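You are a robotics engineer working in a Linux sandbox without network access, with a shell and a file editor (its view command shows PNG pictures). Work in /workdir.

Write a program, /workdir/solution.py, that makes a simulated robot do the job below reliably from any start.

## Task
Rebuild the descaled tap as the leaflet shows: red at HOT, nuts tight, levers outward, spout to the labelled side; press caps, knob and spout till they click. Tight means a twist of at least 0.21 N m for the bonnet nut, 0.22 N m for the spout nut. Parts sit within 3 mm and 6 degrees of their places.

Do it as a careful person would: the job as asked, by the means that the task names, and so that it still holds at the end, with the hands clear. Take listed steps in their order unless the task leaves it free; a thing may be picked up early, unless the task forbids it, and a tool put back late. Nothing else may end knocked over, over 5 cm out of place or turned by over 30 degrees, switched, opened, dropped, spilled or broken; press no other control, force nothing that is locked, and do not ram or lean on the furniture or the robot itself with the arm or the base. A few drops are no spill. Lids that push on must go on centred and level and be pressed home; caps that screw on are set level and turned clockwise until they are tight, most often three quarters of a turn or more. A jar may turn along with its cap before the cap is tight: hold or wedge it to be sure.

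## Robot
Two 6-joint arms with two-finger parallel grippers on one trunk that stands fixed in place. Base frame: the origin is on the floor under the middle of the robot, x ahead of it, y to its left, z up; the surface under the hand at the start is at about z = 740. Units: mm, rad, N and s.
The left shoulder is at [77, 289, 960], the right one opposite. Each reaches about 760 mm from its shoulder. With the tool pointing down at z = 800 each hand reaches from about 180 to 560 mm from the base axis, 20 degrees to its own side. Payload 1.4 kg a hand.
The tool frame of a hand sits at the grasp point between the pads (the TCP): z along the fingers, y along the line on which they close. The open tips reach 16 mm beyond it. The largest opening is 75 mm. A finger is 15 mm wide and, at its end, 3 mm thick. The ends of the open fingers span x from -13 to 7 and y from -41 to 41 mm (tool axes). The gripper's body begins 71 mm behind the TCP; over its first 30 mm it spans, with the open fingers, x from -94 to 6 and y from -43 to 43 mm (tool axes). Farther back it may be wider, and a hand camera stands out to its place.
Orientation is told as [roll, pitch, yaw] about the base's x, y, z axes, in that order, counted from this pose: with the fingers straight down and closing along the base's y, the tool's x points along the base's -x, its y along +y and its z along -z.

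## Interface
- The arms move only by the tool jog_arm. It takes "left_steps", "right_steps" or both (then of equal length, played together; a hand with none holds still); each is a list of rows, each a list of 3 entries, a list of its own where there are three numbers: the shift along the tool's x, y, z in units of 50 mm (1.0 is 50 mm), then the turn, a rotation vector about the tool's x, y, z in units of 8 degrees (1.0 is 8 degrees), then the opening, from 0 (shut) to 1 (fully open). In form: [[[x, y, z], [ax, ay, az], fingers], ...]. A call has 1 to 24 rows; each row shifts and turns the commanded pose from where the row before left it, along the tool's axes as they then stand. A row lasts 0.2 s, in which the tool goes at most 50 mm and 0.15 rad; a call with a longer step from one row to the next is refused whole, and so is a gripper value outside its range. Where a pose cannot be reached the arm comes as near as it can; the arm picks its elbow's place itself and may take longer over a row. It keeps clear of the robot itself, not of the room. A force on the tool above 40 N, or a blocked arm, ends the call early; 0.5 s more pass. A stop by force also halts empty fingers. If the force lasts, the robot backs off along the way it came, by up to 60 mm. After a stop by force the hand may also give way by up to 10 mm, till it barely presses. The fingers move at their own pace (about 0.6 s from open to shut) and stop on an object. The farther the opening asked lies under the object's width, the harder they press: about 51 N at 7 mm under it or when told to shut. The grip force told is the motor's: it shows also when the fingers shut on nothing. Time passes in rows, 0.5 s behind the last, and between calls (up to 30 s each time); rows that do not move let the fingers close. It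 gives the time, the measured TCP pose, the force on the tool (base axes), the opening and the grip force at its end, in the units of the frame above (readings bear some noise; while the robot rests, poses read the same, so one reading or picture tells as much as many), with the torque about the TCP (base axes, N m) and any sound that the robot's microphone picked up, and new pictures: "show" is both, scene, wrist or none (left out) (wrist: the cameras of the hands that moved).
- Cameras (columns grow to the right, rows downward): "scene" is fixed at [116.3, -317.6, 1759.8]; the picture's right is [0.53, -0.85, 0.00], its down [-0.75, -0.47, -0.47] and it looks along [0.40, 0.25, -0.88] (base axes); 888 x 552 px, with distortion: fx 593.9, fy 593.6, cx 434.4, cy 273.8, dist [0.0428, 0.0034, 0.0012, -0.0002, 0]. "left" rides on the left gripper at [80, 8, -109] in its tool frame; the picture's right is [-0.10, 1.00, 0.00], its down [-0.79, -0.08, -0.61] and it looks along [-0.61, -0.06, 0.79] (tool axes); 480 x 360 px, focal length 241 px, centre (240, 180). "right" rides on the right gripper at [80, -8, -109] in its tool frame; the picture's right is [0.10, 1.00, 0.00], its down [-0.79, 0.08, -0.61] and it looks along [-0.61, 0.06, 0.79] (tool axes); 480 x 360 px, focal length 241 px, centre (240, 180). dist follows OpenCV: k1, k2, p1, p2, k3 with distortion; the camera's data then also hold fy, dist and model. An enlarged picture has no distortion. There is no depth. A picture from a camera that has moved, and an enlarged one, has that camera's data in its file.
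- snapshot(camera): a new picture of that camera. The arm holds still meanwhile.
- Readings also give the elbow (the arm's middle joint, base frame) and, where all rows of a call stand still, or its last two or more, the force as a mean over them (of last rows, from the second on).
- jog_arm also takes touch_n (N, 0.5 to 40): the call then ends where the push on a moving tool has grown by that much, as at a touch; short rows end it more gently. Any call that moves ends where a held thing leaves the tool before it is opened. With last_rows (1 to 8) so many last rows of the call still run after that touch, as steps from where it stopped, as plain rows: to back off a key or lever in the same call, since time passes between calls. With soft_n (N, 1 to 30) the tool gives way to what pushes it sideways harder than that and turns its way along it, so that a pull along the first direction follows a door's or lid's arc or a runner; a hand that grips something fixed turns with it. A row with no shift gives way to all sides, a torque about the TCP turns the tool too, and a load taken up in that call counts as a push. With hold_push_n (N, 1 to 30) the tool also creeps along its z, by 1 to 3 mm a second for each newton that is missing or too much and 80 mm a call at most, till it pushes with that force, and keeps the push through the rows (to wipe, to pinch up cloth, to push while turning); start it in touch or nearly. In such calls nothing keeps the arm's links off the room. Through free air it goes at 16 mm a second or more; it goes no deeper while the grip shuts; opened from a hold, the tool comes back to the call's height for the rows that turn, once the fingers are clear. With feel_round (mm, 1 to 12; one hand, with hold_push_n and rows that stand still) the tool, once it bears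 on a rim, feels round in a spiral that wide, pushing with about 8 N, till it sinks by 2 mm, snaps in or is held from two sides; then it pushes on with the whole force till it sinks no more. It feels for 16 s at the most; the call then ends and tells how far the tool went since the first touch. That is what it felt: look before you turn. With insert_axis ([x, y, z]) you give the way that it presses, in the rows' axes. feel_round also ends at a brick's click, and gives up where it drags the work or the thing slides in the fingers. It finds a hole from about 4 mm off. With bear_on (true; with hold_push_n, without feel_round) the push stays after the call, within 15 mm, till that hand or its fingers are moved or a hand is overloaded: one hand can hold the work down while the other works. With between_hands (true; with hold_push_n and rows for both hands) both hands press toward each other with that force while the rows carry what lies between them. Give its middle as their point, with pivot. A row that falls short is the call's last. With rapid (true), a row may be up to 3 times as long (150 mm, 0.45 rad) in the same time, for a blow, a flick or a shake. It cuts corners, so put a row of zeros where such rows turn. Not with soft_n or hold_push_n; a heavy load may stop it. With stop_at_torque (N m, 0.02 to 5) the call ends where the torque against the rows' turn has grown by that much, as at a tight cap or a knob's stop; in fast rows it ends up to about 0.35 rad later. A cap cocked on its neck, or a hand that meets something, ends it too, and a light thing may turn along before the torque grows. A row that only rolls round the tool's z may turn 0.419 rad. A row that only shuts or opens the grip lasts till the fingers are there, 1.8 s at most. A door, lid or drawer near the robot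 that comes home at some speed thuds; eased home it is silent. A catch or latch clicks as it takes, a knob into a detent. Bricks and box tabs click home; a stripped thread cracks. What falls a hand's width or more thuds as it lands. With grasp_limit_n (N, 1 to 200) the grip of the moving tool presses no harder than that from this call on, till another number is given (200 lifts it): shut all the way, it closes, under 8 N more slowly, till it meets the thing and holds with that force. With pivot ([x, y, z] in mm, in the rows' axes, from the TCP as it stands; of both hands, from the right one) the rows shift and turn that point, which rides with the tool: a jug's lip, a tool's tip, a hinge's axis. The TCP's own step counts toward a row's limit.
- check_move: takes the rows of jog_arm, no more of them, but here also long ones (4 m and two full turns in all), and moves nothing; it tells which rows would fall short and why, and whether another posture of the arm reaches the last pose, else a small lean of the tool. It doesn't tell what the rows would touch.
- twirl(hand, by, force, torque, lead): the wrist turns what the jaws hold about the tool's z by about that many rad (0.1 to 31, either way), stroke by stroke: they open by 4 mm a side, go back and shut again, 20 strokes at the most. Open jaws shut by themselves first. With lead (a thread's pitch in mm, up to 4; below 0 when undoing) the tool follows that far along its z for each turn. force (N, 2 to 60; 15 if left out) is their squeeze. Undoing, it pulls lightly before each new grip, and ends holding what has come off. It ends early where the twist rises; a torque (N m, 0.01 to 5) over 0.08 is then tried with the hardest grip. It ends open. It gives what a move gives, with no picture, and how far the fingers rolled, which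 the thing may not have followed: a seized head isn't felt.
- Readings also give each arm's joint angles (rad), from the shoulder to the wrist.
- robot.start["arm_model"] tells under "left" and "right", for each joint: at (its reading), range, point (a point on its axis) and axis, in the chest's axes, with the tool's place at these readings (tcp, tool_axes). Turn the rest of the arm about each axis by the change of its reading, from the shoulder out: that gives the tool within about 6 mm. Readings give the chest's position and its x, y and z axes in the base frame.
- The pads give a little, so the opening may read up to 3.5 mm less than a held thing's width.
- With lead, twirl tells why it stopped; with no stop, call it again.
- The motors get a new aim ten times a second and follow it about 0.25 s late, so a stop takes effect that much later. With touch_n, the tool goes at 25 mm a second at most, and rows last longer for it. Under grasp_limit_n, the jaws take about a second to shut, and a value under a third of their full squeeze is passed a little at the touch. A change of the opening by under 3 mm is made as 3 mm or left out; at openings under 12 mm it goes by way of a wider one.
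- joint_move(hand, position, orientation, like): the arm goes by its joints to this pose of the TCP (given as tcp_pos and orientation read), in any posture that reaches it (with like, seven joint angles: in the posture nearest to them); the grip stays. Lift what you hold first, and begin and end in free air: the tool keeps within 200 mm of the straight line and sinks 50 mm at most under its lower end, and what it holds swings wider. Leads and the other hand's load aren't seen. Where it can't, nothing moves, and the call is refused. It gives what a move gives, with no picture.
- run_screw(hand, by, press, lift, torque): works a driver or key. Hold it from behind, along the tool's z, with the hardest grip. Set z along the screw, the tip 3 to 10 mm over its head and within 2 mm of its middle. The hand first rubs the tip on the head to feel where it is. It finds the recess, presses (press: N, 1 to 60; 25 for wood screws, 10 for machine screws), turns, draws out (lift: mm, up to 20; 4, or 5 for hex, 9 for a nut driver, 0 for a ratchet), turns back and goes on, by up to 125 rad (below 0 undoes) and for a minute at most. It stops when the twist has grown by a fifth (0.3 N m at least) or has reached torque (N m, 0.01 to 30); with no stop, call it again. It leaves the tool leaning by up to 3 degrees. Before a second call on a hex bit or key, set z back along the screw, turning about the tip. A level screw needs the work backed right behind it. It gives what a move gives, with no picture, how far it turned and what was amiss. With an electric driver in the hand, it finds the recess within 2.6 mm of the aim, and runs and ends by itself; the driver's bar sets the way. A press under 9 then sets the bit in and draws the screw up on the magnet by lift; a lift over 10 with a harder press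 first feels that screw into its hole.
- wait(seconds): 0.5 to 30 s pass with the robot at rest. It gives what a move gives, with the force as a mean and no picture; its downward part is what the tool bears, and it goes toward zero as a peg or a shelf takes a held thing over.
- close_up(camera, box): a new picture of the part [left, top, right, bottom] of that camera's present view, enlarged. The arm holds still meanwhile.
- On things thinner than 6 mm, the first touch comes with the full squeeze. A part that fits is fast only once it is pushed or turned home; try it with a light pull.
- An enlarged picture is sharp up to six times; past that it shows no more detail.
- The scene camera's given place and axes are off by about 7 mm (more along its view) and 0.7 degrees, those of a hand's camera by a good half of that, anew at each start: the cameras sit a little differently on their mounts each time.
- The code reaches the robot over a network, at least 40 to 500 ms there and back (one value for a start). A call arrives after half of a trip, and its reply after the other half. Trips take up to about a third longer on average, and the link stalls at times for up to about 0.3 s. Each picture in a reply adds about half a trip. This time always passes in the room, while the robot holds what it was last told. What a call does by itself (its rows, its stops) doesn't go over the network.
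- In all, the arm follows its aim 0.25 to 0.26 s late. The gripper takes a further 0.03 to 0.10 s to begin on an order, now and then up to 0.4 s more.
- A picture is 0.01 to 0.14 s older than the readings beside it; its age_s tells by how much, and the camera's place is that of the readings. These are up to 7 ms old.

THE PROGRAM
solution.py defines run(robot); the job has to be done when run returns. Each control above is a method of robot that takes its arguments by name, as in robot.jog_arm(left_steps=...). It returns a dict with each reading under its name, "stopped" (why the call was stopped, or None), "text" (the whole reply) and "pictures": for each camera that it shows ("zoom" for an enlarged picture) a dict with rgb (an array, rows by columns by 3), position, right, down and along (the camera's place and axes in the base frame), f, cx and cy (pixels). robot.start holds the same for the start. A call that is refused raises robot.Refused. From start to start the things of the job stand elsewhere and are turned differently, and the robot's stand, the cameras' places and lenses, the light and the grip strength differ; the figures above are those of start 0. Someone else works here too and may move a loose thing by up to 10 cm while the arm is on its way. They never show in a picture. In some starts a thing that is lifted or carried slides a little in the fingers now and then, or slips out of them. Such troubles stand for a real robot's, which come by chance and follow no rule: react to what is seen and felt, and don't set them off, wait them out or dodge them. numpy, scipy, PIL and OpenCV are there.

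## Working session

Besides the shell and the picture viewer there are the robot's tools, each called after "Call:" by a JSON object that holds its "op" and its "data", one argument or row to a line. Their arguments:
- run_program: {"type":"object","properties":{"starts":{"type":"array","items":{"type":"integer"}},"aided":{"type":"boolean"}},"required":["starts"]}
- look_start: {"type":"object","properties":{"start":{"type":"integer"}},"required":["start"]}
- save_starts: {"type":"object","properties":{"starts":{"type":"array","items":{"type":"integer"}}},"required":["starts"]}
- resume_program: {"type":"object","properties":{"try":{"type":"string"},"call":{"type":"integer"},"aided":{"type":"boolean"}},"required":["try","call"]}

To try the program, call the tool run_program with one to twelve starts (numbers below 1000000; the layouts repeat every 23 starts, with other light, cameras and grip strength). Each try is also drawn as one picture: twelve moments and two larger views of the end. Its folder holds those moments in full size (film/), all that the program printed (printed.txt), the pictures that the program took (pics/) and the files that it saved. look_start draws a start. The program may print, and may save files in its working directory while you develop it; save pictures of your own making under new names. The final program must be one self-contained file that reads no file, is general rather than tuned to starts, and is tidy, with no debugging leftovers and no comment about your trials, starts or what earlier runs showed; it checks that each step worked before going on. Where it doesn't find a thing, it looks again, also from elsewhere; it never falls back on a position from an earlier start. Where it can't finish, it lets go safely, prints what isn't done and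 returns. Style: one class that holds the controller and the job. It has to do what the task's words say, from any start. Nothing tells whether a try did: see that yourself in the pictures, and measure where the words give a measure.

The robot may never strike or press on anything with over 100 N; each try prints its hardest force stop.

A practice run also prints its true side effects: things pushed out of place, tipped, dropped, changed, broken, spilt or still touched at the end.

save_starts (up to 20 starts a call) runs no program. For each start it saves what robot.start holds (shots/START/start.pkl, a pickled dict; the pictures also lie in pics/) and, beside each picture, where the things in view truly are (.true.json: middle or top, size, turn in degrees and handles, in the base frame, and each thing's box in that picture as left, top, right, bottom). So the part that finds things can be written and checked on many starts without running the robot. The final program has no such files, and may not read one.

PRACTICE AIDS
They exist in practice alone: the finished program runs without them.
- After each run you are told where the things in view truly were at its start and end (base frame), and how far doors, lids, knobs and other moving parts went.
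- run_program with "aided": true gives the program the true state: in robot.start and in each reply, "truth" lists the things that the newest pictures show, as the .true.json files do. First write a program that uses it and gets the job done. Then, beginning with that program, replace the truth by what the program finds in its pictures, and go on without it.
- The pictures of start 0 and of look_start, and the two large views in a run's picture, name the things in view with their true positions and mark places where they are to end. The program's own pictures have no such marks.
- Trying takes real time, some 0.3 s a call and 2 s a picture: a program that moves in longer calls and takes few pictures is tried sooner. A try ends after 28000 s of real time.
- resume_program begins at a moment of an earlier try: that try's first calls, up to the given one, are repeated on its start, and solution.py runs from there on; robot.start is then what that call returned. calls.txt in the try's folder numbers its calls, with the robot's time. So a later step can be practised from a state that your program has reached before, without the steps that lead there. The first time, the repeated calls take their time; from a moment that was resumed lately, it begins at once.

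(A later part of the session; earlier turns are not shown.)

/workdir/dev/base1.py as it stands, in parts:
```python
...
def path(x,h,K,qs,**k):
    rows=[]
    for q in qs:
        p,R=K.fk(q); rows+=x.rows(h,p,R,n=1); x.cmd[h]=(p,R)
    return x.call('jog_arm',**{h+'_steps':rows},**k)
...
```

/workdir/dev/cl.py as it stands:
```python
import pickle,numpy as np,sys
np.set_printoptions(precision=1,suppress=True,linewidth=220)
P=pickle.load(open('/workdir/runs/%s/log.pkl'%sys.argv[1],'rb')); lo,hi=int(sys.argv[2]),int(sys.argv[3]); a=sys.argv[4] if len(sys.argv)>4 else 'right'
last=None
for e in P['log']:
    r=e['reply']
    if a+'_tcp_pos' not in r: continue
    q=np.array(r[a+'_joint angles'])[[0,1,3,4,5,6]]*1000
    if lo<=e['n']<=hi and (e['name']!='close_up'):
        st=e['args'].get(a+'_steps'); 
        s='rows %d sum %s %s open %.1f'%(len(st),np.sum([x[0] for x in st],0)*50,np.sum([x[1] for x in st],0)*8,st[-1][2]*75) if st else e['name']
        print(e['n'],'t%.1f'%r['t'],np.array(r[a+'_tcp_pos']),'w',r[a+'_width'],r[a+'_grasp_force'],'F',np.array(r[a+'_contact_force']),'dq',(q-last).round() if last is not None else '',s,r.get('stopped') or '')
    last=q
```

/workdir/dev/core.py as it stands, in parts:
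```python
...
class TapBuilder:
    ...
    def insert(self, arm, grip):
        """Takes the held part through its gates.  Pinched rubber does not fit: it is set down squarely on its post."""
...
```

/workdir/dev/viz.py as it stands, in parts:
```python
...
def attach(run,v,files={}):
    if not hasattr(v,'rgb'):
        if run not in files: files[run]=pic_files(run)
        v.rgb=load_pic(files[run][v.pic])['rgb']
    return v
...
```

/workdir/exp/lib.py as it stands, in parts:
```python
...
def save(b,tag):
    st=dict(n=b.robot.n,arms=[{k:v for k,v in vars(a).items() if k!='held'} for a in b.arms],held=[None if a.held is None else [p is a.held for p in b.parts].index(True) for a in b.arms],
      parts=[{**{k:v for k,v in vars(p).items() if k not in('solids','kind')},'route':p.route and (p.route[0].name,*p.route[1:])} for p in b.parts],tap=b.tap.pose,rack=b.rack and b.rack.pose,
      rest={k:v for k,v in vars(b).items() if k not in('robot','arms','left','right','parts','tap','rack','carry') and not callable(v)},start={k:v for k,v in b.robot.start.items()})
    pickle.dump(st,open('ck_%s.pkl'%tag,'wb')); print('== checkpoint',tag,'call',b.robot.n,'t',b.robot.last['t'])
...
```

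View /workdir/m1.png

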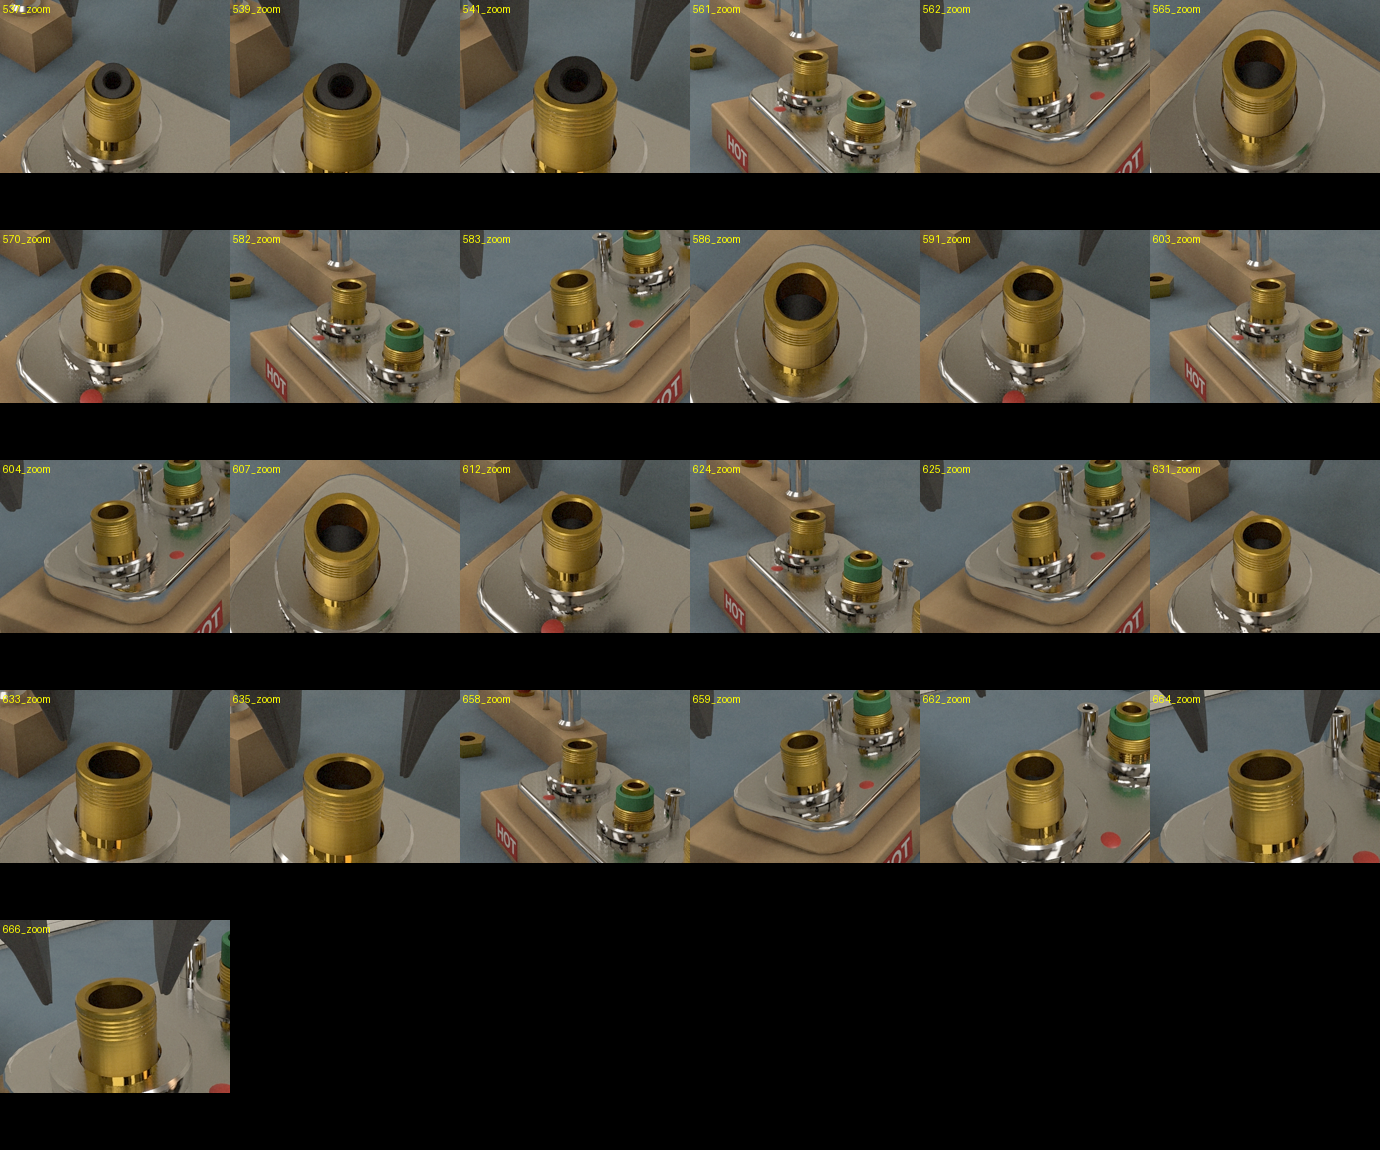

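```bash
cd /workdir && python3 - <<'EOF'
import pickle,sys,glob,os
sys.path.insert(0,'dev')
from PIL import Image
ims=[Image.open('runs/063_start13/pics/%s_zoom.png'%n).convert('RGB') for n in (519,565,586,607)]
from viz import *
for r in ('062_start143','062_start146'):
    L=pickle.load(open('runs/%s/log.pkl'%r,'rb'))
    for n in L['out']['notes']:
        if n['tag']=='bore': ims.append(Image.fromarray(attach('runs/'+r,n['view']).rgb))
M=Image.new('RGB',(4*400,2*400))
for i,im in enumerate(ims[:8]):
    w,h=im.size; im=im.crop((w//2-130,h//2-130,w//2+130,h//2+130)).resize((400,400),Image.LANCZOS).rotate(180).point(lambda v:int(255*min(1,v/200)**.55)); M.paste(im,((i%4)*400,(i//4)*400))
M.save('m1.png')
EOF
grep -h "washer" runs/06[12]*/trace.txt runs/05[79]*/trace.txt | grep -v "^##" | grep -v "^    washer" | sort | uniq -c | sort -rn | head
```

```text
      4 washer: it is not where it was
      3 washer: no grip reaches it
      2 washer: the arm stopped: stopped in row 5 (left hand): the held thing left the tool; the commanded pose is now the measured one
      2 washer NOT FOUND
      1 washer: the fingers missed it
      1 washer: the arm stopped: stopped in row 7 (right hand): the held thing left the tool; the commanded pose is now the measured one
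      1 washer: it cannot be seen in the hand
      1 TRUTH washer []
      1 TRUTH washer [([718.0, 198.0, 748.0], -139.0, 90), ([402.0, 138.0, 745.0], -100.0, 0)]
      1 TRUTH washer [([516.0, -33.0, 825.0], -100.0, 0), ([404.0, 97.0, 745.0], -121.0, 0)]
```

View /workdir/m1.png

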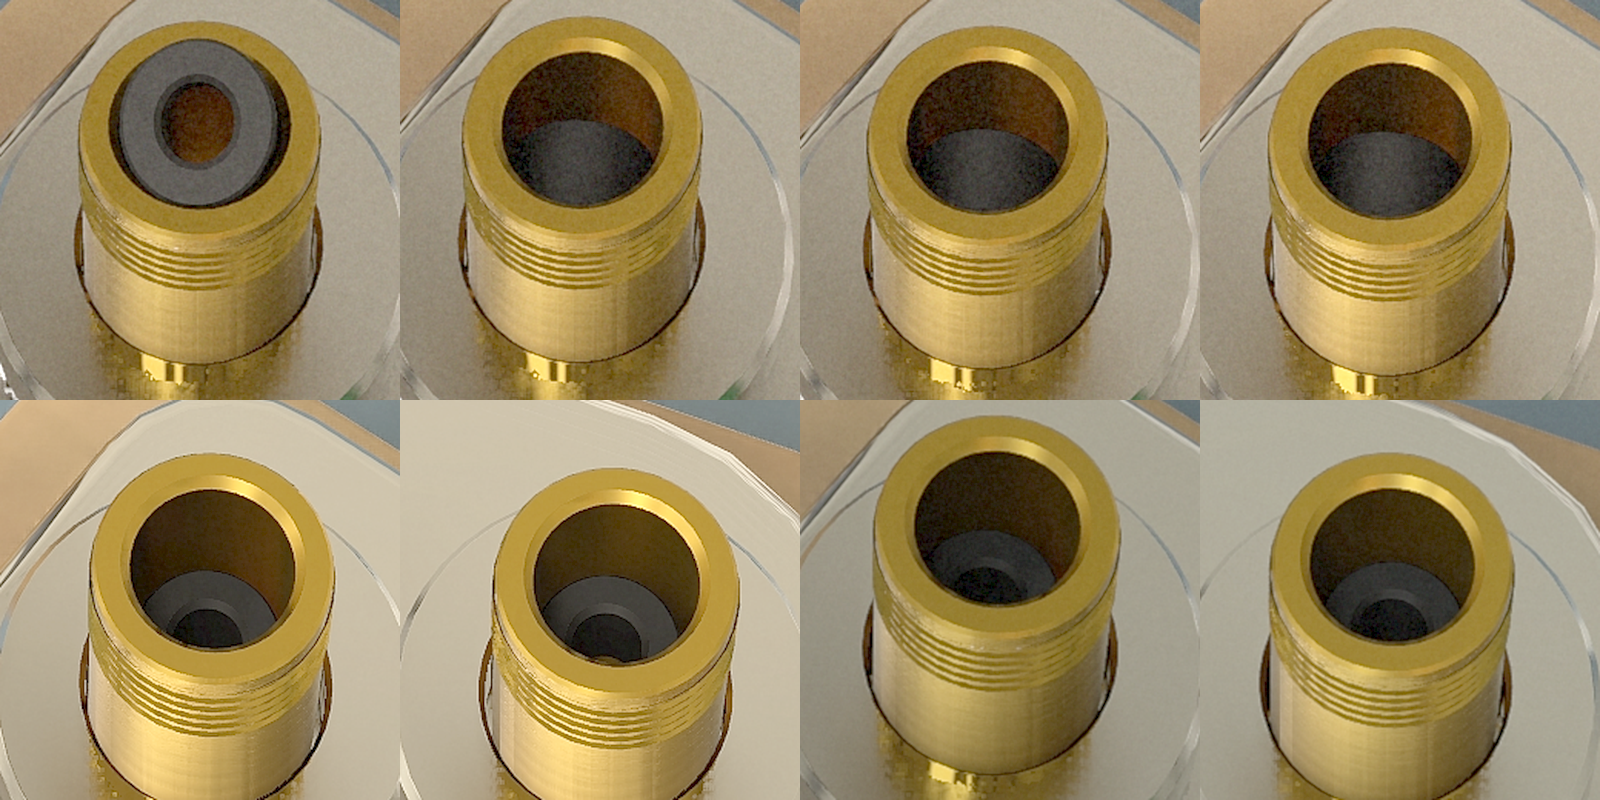

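```bash
cd /workdir && awk '/checkpoint 6 /{f=1} f' runs/062_start144/trace.txt | head -70 | cut -c1-170; cat src/p_plan.py
```

```text
== checkpoint 6 call 563 t 1039.6
## cartridge left  tipped 0 ('left', 50, 0) yaw -2 -46 call 563
    take 1 [575.83 285.5  762.19] [ 1.68  0.25 43.12  0.16  0.08  0.03]
    take 0.35 [575.29 284.97 761.94] [ 0.2   0.79 12.62  0.13  0.18  0.02]
    take 0.07 [575.36 284.15 762.05] [0.43 0.93 3.45 0.03 0.16 0.  ]
    settled [ 0.85  0.11 -0.42 -0.48  0.24  0.26]
    width 13.6 38.6
    held cam [-2.62 -1.54 -1.52] grip change [ 0.88 -0.43  0.77 -0.75 -0.66 -0.  ] [0.88]
    line_up 80 h 12.8 [ 6.48  3.09 -8.77  0.7   0.19 -0.  ]
    held cam [-1.7  -0.92 -1.94] grip change [ 0.29 -0.74 -0.11 -0.65 -0.04 -0.  ] [0.88]
    line_up 80 h -3.9 [ 0.61 -1.31  7.91 -0.47  0.18  0.01]
    held cam [-1.15 -0.99 -1.73] grip change [ 1.64 -1.51 -0.07 -3.65 -3.78 -0.  ] [0.9]
    line_up 80 h 2.7 [-2.93  1.1  -0.    3.28  4.1   0.  ]
cartridge: a pose is out of reach
== checkpoint f601 call 601 t 1114.2
    no low road
cartridge: a pose is out of reach
== checkpoint f603 call 603 t 1118.6
    no low road
cartridge: a pose is out of reach
== checkpoint f605 call 605 t 1122.3
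    no low road
cartridge: a pose is out of reach
== checkpoint f607 call 607 t 1125.8
    no low road
cartridge: a pose is out of reach
== checkpoint f609 call 609 t 1129.4
    no low road
cartridge: a pose is out of reach
== checkpoint f611 call 611 t 1133.1
    no low road
cartridge: a pose is out of reach
== checkpoint f613 call 613 t 1136.9
Stopped: the cartridge could not be fitted.
Not done: fit the blue cartridge, fit a bonnet nut, fit a bonnet nut, fit a spout nut, fit a bell, fit a bell, fit a lever, fit a lever, fit the red cap, fit the blue cap

    # -------------------------------------------------------------------------------------------------------- planning

    def bodies(self, without=None):
        """All that stands on the table."""
        fixtures = [body for body in (self.tap, self.rack) if body]
        return fixtures + [part for part in self.parts if part is not without and part.state not in ('lost', 'held')]

    def obstacles(self, without=None):
        return np.vstack([np.zeros(3)] + [skin(body) for body in self.bodies(without)])

    @staticmethod
    def gap(pose, obstacles, narrow, wide):
        """How near the hand at a pose comes to the obstacles or, with its camera or its body, to the table."""
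        near = obstacles[np.abs(obstacles[:, :2] - pose[:2, 3]).max(1) < 230]
        return min(gripper_gap(apply(inverse(pose), near), narrow, wide),
                   apply(pose, CAMERA_BODY)[2] - CAMERA_RADIUS - TABLE, apply(pose, HEEL)[:, 2].min() - TABLE)

    def raised(self, arm, pose, height):
        """The pose at a greater height; drawn toward the shoulder or leaning more, if the reach calls for that."""
        pose = shifted(pose, max(height - pose[2, 3], 0) * UP)
        inward = unit((arm.points[0] - pose[:3, 3]) * [1, 1, 0])
        for amount in range(30):
            for pull, lean in (8, 0), (0, 2 * DEG), (8, 2 * DEG):
                eased = motion(amount * np.r_[pull * inward, lean * np.cross(UP, inward)], pose[:3, 3]) @ pose
                if self.solve(arm, eased) is not None:
                    return eased
        raise Setback('a pose is out of reach')

    def clearance(self, arm):
        """A test of whether the hand, with what it holds, keeps well away from everything at a pose."""
        obstacles = self.obstacles()
        tree = cKDTree(obstacles)
        load = skin(placed(arm.held.solids, arm.held.grip))[::3] if arm.held else FINGERTIP[None]

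        def clear(pose):
            points = apply(pose, load)
            room = min(points[:, 2].min() - TABLE, tree.query(points, distance_upper_bound=50)[0].min())
            return room > TRAVEL_GAP and self.gap(pose, obstacles, 0, max(arm.width, arm.opening)) > TRAVEL_GAP

        return clear

    def travel(self, arm, goal):
        """Goes up, across and down to a pose, just high enough to clear everything."""
        start, clear, arm.post = self.tool(arm), self.clearance(arm), None
        for height in np.arange(min(start[2, 3], goal[2, 3]), max(start[2, 3], goal[2, 3]) + 330, 20):
            first = self.raised(arm, start, height)
            last = self.raised(arm, goal, max(height, goal[2, 3] + 30 * bool(arm.held)))
            rise = self.line(arm, start, first, 18, arm.q)
            over = self.solve(arm, last)
            across = np.linspace(rise[-1], over, int(np.abs(over - rise[-1]).max() / 0.06) + 2)
            if all(clear(self.tool(arm, q)) for q in across):
                break
        self.expect(self.follow(arm, [*rise, *across, *self.line(arm, last, goal, 18, over)]))

    def roads(self, arm, goal):
        """Level ways for the tool to a pose, as lists of poses that keep the held part just off the table.  Those that
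        pass over the least come first.  They stay between the table's front and the far one of their ends."""
        end, obstacles = self.solve(arm, self.raised(arm, goal, 0)), self.obstacles()[::3]
        poses = [self.tool(arm, q) for q in np.linspace(arm.q, end, int(np.abs(end - arm.q).max() / 0.025) + 2)]
        load = skin(placed(arm.held.solids, arm.held.grip))
        poses = [shifted(pose, (TABLE + TRAVEL_GAP + 5 - apply(pose, load)[:, 2].min()) * UP) for pose in poses]
        track = np.array([apply(pose, FINGERTIP) for pose in poses])
        bulge = np.outer(np.sin(np.linspace(0, np.pi, len(track))), np.cross(UP, track[-1] - track[0]))
        front, back, roads = min(track[:, 0].min(), self.tap.pose[0, 3] - 160), track[:, 0].max(), []
        for aside in np.linspace(-0.7, 0.7, 29)[:, None, None] * bulge:
            x, y, _ = (track + aside).T
            beneath = np.hypot(x[:, None] - obstacles[:, 0], y[:, None] - obstacles[:, 1]) < 48
            tops = np.where(beneath, obstacles[:, 2], 0).max(1)
            if not aside.any() or front <= x.min() and x.max() <= back:
                exposure = (np.maximum(tops[1:] - TABLE, 0) + TRAVEL_GAP) @ np.hypot(np.diff(x), np.diff(y))
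                roads.append((-exposure, [shifted(pose, by) for pose, by in zip(poses, aside)]))
        return [road for _, road in best_first(roads)]

    def carry(self, arm, goal):
        """Takes the held part to a pose of the tool slowly and low, round things rather than over them, so that it
        has not far to fall.  Where there is no such way, it goes over the top."""
        clear, arm.post = self.clearance(arm), None
        for road in self.roads(arm, goal)[:4]:
            rises = [next((z for z in range(0, 300, 6) if clear(shifted(pose, z * UP))), 300) for pose in road]
            heights = np.array([pose[2, 3] for pose in road]) + rises
            heights[[0, -1]] = np.maximum(heights[[0, -1]], [self.tool(arm)[2, 3], goal[2, 3] + 15])
            stations = np.arange(len(road))
            heights = (heights - 14 * np.abs(stations[:, None] - stations)).max(1)
            road = [shifted(pose, (height - pose[2, 3]) * UP) for pose, height in zip(road, heights)]
            try:
                path = self.lines(arm, [*road, goal], 22)
            except Setback:
                continue
            if all(clear(pose) for pose in road):
                OUT.setdefault('roads', []).append((self.robot.n, arm.held.name, np.array([apply(self.tool(arm, q), arm.held.grip[:3, 3]) for q in path])))  # DEV
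                return self.expect(self.follow(arm, path))
        print('    no low road')  # DEV
        self.travel(arm, goal)

    @staticmethod
    def expect(stopped):
        if stopped:
            raise Setback(f'the arm stopped: {stopped}')

    def park(self, arm):
        """Takes an arm out of the scene camera's view."""
        if arm.post != 'parked':
            self.travel(arm, frame([230, arm.side * 500, TABLE + 250], leaning(0, arm.side * 0.8)))
            arm.post = 'parked'

    def stand_by(self, arm):
        """Takes an arm to where it leaves room for the other one and watches the tap from the side."""
        if arm.post != 'watching':
            self.set_fingers(arm, 75)
            self.travel(arm, shifted(frame(self.tap.pose[:3, 3], leaning(30 * DEG, -arm.side * 55 * DEG)),
                                     [-165, arm.side * 235, 215]))
            arm.post = 'watching'

    def make_room(self, arm, point):
        """Gets the other arm out of the way of one that is to work at a point."""
        other = self.other(arm)
        if (point[1] - self.tap.pose[1, 3]) * other.side > 0:
            self.park(other)
        elif other.post != 'parked':
            self.stand_by(other)

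    @staticmethod
    def grip_pose(part, pose, tilt, yaw):
        """The tool's pose when it holds a part that stands at pose."""
        short = 6 * max(0.0, 1 - tilt / (45 * DEG)) * np.array([np.cos(yaw), np.sin(yaw), 0])
        return frame(apply(pose, part.kind.hold) - short, leaning(tilt, yaw)) @ frame(-FINGERTIP)

    def grips(self, part, pose, seated=False, strains=None):
        """The ways to hold a part at a pose, by the name of the grip: for each the cost, the arm and the tool's pose.
        A part can be carried from one pose to another with a grip of the same name."""
        point, obstacles = apply(pose, part.kind.hold), self.obstacles(part)
        aside = np.linalg.norm(obstacles[:, :2] - point[:2], axis=1)
        obstacles = obstacles[(aside > 27) | ((aside > 14) & (obstacles[:, 2] > point[2]))]
        screwed = seated and 'nut' in part.name
        bow = skin(placed(part.solids[2:], pose)) if part.name == 'spout' else np.zeros((1, 3))
        lifts = (0, 25, part.kind.gates[0] - part.kind.seat + 25 if seated else 50)
        found, strains = {}, {} if strains is None else strains
        for arm in [self.right] if screwed else self.arms:
            heading = bearing(point - arm.points[0])
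            if norm((point - arm.points[0])[:2]) > 720:
                continue
            if part.kind.period and not screwed:
                yaws = bearing(pose[:3, 0]) + part.kind.headings
            else:
                yaws = heading + np.arange(-75, 76, 15) * DEG
            for tilt in part.kind.tilts:
                for index, yaw in enumerate(yaws):
                    swing = wrap(yaw - heading - screwed * STROKE / 2)
                    if abs(swing) > 2:
                        continue
                    grip, place = self.grip_pose(part, pose, tilt, yaw), (arm.name, tilt, round(swing, 3))
                    if place not in strains:
                        poses = [shifted(grip, lift * UP) for lift in lifts] + [spin(-STROKE, point) @ grip] * screwed
                        strains[place] = self.strain(arm, poses, obstacles, part.kind, bow)
                        if strains[place] < np.inf and not seated and part.name not in RACKED:
                            strains[place] += self.blindness(arm, grip, obstacles)
                    cost = strains[place] + swing ** 2 + (tilt / (30 * DEG) - 0.5) ** 2
                    name = arm.name, round(tilt / DEG), index if part.kind.keyed else 0
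                    if cost < found.get(name, (np.inf,))[0]:
                        found[name] = cost, arm, grip
        return found

    @staticmethod
    def jaws(part, pose, grip):
        """What the fingers find of a part at a pose: its width, their opening for it, and the point between them."""
        length = part.solids[0].high[2]
        if abs(grip[:3, 1] @ pose[:3, 2]) > 0.7:
            return Record(width=length, opening=length + SPARE, hold=length / 2 * UP, pinch=0.0)
        return part.kind

    def turning_grips(self, part, pose):
        """The ways to hold a fallen part, at a pose, so that it can be carried or given a quarter turn.  Near the table
        the hand leans by 12 degrees less than a full quarter turn calls for; the part then drops into place.  Held by
        its ends, it can only be carried.  On the tap there may only be room to take it higher up."""
        points, tipped, obstacles = skin(placed(part.solids, pose)), tipping(pose), self.obstacles(part)
        floor, heading = points[:, 2].min() + min(1.5, part.kind.width / 10), bearing(pose[:3, 2])
        if tipped % 180:
            ways = [(heading, tipped, 0), (heading + np.pi, -tipped, 0)]
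            ways += [(heading + side * np.pi / 2, 0, side) for side in (1, -1) if tipped > 72]
        else:
            yaws = np.arange(30, 390, 60 if part.kind.period else 20) * DEG
            ways = [(bearing(pose[:3, 0]) + yaw, tipped, 0) for yaw in yaws]
        found, shares = {}, (0, 0.15, 0.45, 0.75) if floor > TABLE + 20 else (0,)
        for arm, (yaw, pitch, ends), tilt, share in product(self.arms, ways, (-34, -10, 8, 26, 56), shares):
            rotation = leaning(min(tilt, 44) * DEG, yaw)
            jaws = self.jaws(part, pose, rotation)
            point = apply(pose, jaws.hold if ends else jaws.hold + 7 * UP)
            swing = wrap(yaw - bearing(point - arm.points[0]))
            if abs(swing) > 2 or norm((point - arm.points[0])[:2]) > 720 or share > 0.2 and not ends:
                continue
            grip = frame(point, rotation) @ frame(-PAD)
            rise = floor - apply(grip, TIP_CORNERS)[:, 2].min()
            grip = shifted(grip, ((rise if ends else max(rise, 0)) + share * np.ptp(points[:, 2])) * UP)
            cost = self.strain(arm, [grip, shifted(grip, 40 * UP)], obstacles, jaws) + swing ** 2 / 2 + 4 * abs(ends)
            name = arm.name, (tilt + pitch) % 360, ends
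            if cost + 8 * share < found.get(name, (np.inf,))[0]:
                found[name] = cost + 8 * share + self.blindness(arm, grip, obstacles), arm, grip
        return found

    @staticmethod
    def blindness(arm, grip, obstacles):
        """What it costs that obstacles hide the fingertips' goal from the hand's camera on the way down to a grip."""
        offsets = obstacles - apply(grip, FINGERTIP)
        offsets = offsets[(np.abs(offsets).max(1) < 150) & (offsets[:, 2] > 0)]
        rays = unit((grip @ arm.mount)[:3, 3] - apply(grip, FINGERTIP) + np.outer([0, 40], UP))
        return 5 * sum((np.linalg.norm(np.cross(offsets, ray), axis=1) < 6).any() for ray in rays)

    def strain(self, arm, poses, obstacles, kind, carried=np.zeros((1, 3))):
        """How awkward it is for an arm to work at these poses.  Carried obstacles count at the first one only."""
        q, elbow, room = None, np.inf, np.inf
        for pose in poses:
            q = self.solve(arm, pose, q)
            if q is None:
                return np.inf
            elbow, room = min(elbow, q[2]), min(room, (np.minimum(q - arm.limits[:, 0], arm.limits[:, 1] - q)).min())
        gap = min(self.gap(poses[0], carried, kind.width, kind.opening),
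                  *(self.gap(pose, obstacles, kind.width, kind.opening) for pose in poses))
        if gap < 1 or elbow < STRAIGHTEST_ELBOW + 0.08 or room < 0.15:
            return np.inf
        return (max(0.0, 12 - gap) / 4) ** 2 + (max(0.0, 0.95 - elbow) / 0.25) ** 2 + (max(0.0, 0.4 - room) / 0.2) ** 2

    @staticmethod
    def best_carry(taking, onward):
        """The cheapest of the grips at a pose with which there is a way onward: its cost and its name."""
        costs = [(taking[name][0] + onward[name][0], name) for name in taking if name in onward]
        return min(costs, default=(np.inf, None))

    def free_spots(self, part):
        """Places where a part can be put down, the roomiest first: in front of the tap and, for a fallen one, also
        farther to the sides."""
        obstacles, chosen = self.obstacles(part), []
        tree = cKDTree(obstacles[obstacles[:, 2] < TABLE + 200, :2])
        for count, right, left in [(3, -90, 181), (6, -330, 361)][:1 + bool(tipping(part.pose))]:
            spots = self.tap.pose[:3, 3] + list(product(range(-150, -99, 15), range(right, left, 15), [0]))
            for spot in spots[np.argsort(0.05 * np.abs(spots[:, 1]) - np.minimum(tree.query(spots[:, :2])[0], 75))]:
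                if len(chosen) < count and all(norm(spot - other) > 40 for other in chosen):
                    chosen.append(spot)
        return chosen, tree

    def stops(self, part):
        """The poses in which a part can be left on the table on its way, each with the grips that it allows."""
        (spots, tree), fallen, stops = self.free_spots(part), tipping(part.pose), []
        yaws = () if part.name in RACKED else np.arange(0, part.kind.period or 0.1, 15 * DEG)
        for spot in spots:
            poses = [resting(spot, yaw) for yaw in yaws]
            if fallen:
                poses += [resting(spot, yaw * DEG, *min(FALLEN[part.name].items())) @ frame(-part.kind.hold / 2)
                          for yaw in range(0, 360, 30)]
            strains = {}
            for pose in poses:
                if tree.query(skin(placed(part.solids, pose))[:, :2])[0].min() > 15:
                    stops.append((pose, {**({} if tipping(pose) else self.grips(part, pose, strains=strains)),
                                         **(self.turning_grips(part, pose) if fallen else {})}))
        return stops

    def plan(self, part):
        """How to take a part to its seat or, if one grip cannot do that, to the first stop on its way there.
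        Returns the tool's pose for taking it, and its route: the arm, the tool's pose at the end, and the stop or None.
        Grips that have been tried count as worse."""
        taking = self.turning_grips(part, part.pose) if tipping(part.pose) else self.grips(part, part.pose)
        taking = {name: (cost + 3 * part.tried.count(name), arm, grip) for name, (cost, arm, grip) in taking.items()}
        onward = {name: (*grip, None) for name, grip in self.grips(part, part.seat, True).items()
                  if part.name in RACKED or name[1] < 56 or not tipping(part.pose)}
        if self.best_carry(taking, onward)[0] > RELAY_COST:
            for stop, grips in self.stops(part) * 3:
                rest = self.best_carry(grips, onward)[0] + RELAY_COST
                for name, (cost, arm, grip) in grips.items():
                    if cost + rest < onward.get(name, (np.inf,))[0]:
                        onward[name] = cost + rest, arm, grip, stop
        name = self.best_carry(taking, onward)[1]
        if name is None:
            return None, None
        part.tried.append(name)
        return taking[name][2], onward[name][1:]
```

```bash
cd /workdir && awk '/checkpoint 6 /{f=1} f' runs/062_start145/trace.txt | head -50 | cut -c1-170; grep -h "^## cartridge" runs/*/trace.txt | awk '{print $3,$4,$7,$8,$9,$10}' | sort | uniq -c | sort -rn; python3 dev/cl.py 062_start144 585 603 left
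```

```text
== checkpoint 6 call 861 t 1509.4
## cartridge left  tipped 0 ('left', 50, 0) yaw -2 -46 call 861
    take 1 [570.36 276.85 765.07] [ 4.12  2.6  41.87  0.82  0.08 -0.41]
    take 0.35 [573.33 276.15 762.62] [-3.68 -0.87 15.68  0.18 -0.1  -0.23]
    take 0.07 [573.43 277.02 762.87] [-1.87 -0.9   1.69 -0.07  0.24  0.07]
    settled [-0.3   0.6   0.22  0.8  -0.11  0.74]
    width 13.6 41.3
    held cam [-0.93 -1.55 -0.45] grip change [ 0.19  0.28  1.2   0.1  -0.62 -0.  ] [0.85]
    line_up 80 h 17.0 [  2.72   0.38 -13.05  -0.     0.58   0.01]
    held cam [-0.76 -1.4  -2.14] grip change [ 0.2  -0.12  0.   -0.03 -0.26  0.  ] [0.86]
    line_up 80 h -1.8 [ 1.61 -1.06  5.81 -1.11 -0.63  0.  ]
    held cam [-0.13 -1.   -1.88] grip change [-0.22  0.23  0.    0.48  0.48  0.  ] [0.88]
    line_up 80 h -3.6 [ 0.44 -0.21  7.64 -0.92 -0.3  -0.  ]
    held cam [ 0.49 -0.1  -2.31] grip change [ 0.39 -0.44 -0.06 -0.52 -0.54 -0.  ] [0.86]
    line_up 80 h -3.5 [ 0.95 -0.88  7.47 -0.35  0.64  0.  ]
    held cam [-1.1  -0.84 -1.73] grip change [ 1.65 -1.85 -0.06 -3.05 -2.83 -0.  ] [0.91]
    line_up 80 h 7.9 [-1.42  2.36 -3.95  2.77  3.83  0.04]
    held cam [-1.14 -0.16 -1.49] grip change [-0.08 -0.12  0.01  0.15  0.41  0.  ] [0.89]
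    line_up 80 h 12.8 [-1.35  0.24 -8.84 -0.74  0.77 -0.  ]
    held cam [-0.75 -0.75 -1.33] grip change [ 0.06  0.23  0.13 -0.64 -0.88 -0.  ] [0.9]
    line_up 80 h 15.5 [ -1.48   5.42 -11.52   1.5    1.12  -0.  ]
    held cam [-0.07  0.53 -2.06] grip change [ 0.32 -0.43 -0.04 -0.29 -0.24 -0.  ] [0.92]
    line_up 80 h 1.9 [-1.31 -0.62 -0.   -0.79  1.    0.01]
    held cam [-0.96 -0.83 -2.51] grip change [ 0.04 -0.01  0.   -0.1  -0.11 -0.  ] [0.9]
    line_up 80 h 0.8 [1.62 0.28 3.23 0.15 0.74 0.01]
    held cam [-0.89  1.59 -3.83] grip change [-0.2   0.46  0.13  0.52  0.19  0.  ] [0.86]
    line_up 80 h -1.5 [ 0.89 -3.15  5.53 -2.67 -0.27  0.05]
    held cam [-2.11 -0.22 -2.37] grip change [ 0.6  -1.15 -0.25 -0.48  0.06 -0.  ] [0.88]
    line_up 80 h -3.0 [ 0.5  -1.2   6.99  0.69 -0.99  0.02]
    held cam [-0.03  1.3  -2.28] grip change [-0.33  0.67  0.09 -0.01 -0.3  -0.  ] [0.89]
    line_up 80 h 18.0 [ -4.07   3.18 -14.04   1.12   0.59  -0.  ]
    held cam [-0.48  1.18 -2.91] grip change [ 0.99 -1.12 -0.03 -1.57 -1.41 -0.  ] [0.86]
cartridge: it does not line up
== checkpoint f973 call 973 t 1686.9
    no low road
cartridge: a pose is out of reach
== checkpoint f975 call 975 t 1690.8
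    no low road
cartridge: a pose is out of reach
== checkpoint f977 call 977 t 1694.1
    no low road
cartridge: a pose is out of reach
== checkpoint f979 call 979 t 1697.7
    no low road
cartridge: a pose is out of reach
== checkpoint f981 call 981 t 1701.0
    no low road
cartridge: a pose is out of reach
== checkpoint f983 call 983 t 1705.0
    no low road
     16 left tipped 50, 0) yaw -2
     10 left tipped 50, 0) yaw -3
      8 left tipped 32, 0) yaw -9
      8 left tipped 32, 0) yaw -8
      7 left tipped 26, 0) yaw -8
      5 left tipped 50, 0) yaw -1
      4 left tipped 26, 0) yaw -7
      3 left tipped 50, 0) yaw -4
      3 left tipped 26, 0) yaw -9
      2 left tipped 32, 0) yaw -11
      1 left tipped 50, 0) yaw -5
      1 left tipped 32, 0) yaw -7
      1 left tipped 32, 0) yaw -10
      1 left tipped 26, 0) yaw -10
586 t1092.0 [ 517.3 -169.4  865.3] w 13.6 38.5 F [-1.   1.2  1.7] dq [ -7.  34. -45.  26.  -3.  -6.] rows 6 sum [5.6 2.8 6.8] [0.1 1.  0.1] open 0.0 
587 t1093.7 [ 519.8 -171.   867.6] w 13.6 38.9 F [ 2.3 -2.1  0.1] dq [  1.  -2.   2. -14.   7. -17.] rows 5 sum [-19.8   1.5 -13.9] [-0.3 -1.5  0.7] open 0.0 
588 t1095.8 [ 517.4 -168.2  855.4] w 13.6 39.2 F [-2.9  2.5 -2. ] dq [ 0. 17. -2. 11.  1. -5.] rows 7 sum [ 1.6  0.5 -2.7] [-0.1 -0.   0.5] open 0.0 
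589 t1097.6 [ 517.9 -167.8  855.5] w 13.6 39.1 F [ 2.  -1.5 -1.7] dq [-1.  0.  0.  0.  0.  0.] rows 5 sum [ 3.1 -1.3 -2.9] [0.1 0.2 0.2] open 0.0 
590 t1099.5 [ 518.1 -167.3  855.5] w 13.6 38.9 F [ 3.8 -3.1 -1.5] dq [ 0. -1.  2.  0.  0.  0.] rows 6 sum [ 1.3  0.6 -3.4] [ 0.  -0.  -0.3] open 0.0 
591 t1101.6 [ 517.5 -167.8  855.5] w 13.6 38.7 F [ 2.  -2.6 -1.6] dq [ 1.  0.  0. -2.  2.  8.] rows 7 sum [ 1.   1.1 -3. ] [-0.1 -0.  -0.4] open 0.0 
594 t1104.9 [ 516.8 -167.7  857.8] w 13.4 38.6 F [ 2.  -1.8  1.7] dq [  0.   3. -18.  24.  -2.   0.] rows 8 sum [18.9  0.1 11.6] [ 0.3  2.1 -0.4] open 0.0 
595 t1107.1 [ 519.4 -171.4  869.9] w 13.4 38.0 F [-1.   0.4 -0.5] dq [  0. -16.  -2. -16.   2.   9.] rows 7 sum [-18.5   0.4 -17.1] [-0.3 -1.7  0.2] open 0.0 
596 t1109.0 [ 516.6 -168.9  861.2] w 13.4 39.0 F [ 0.9 -0.1 -0.6] dq [  2.  11.   0.  14.  -2. -12.] rows 6 sum [ 1.6  0.9 -3.8] [-0.  -0.   0.3] open 0.0 
597 t1110.7 [ 519.  -169.7  863.2] w 13.4 38.3 F [ 1.2 -1.5  0.6] dq [  0.   0.   2. -12.   6.   0.] rows 5 sum [ 0.8 -0.4  0.2] [-0.   0.1  0.4] open 0.0 
598 t1112.5 [ 518.8 -169.8  863.1] w 13.4 38.4 F [ 0.7 -0.1 -0.5] dq [0. 0. 0. 0. 0. 2.] rows 5 sum [-0.3 -0.2 -0.5] [-0.2 -0.  -0.4] open 0.0 
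599 t1114.2 [ 518.2 -168.7  862.3] w 13.4 38.0 F [ 1.1 -1.   0. ] dq [-2.  0.  0.  7.  0.  1.] rows 5 sum [-0.1 -0.3 -0.5] [-0.  0. -0.] open 0.0 
602 t1116.1 [ 518.4 -168.4  862. ] w 13.4 38.1 F [-0.4  0.2 -0.8] dq [0. 0. 0. 2. 0. 0.] joint_move 
603 t1118.6 [ 518.6 -168.2  896.1] w 13.4 38.3 F [-3.   3.4 -1.5] dq [   0.    0. -141.  145.    0.    0.] rows 9 sum [-27.5   0.  -25.1] [ 0.   0.6 -0. ] open 0.0 
```

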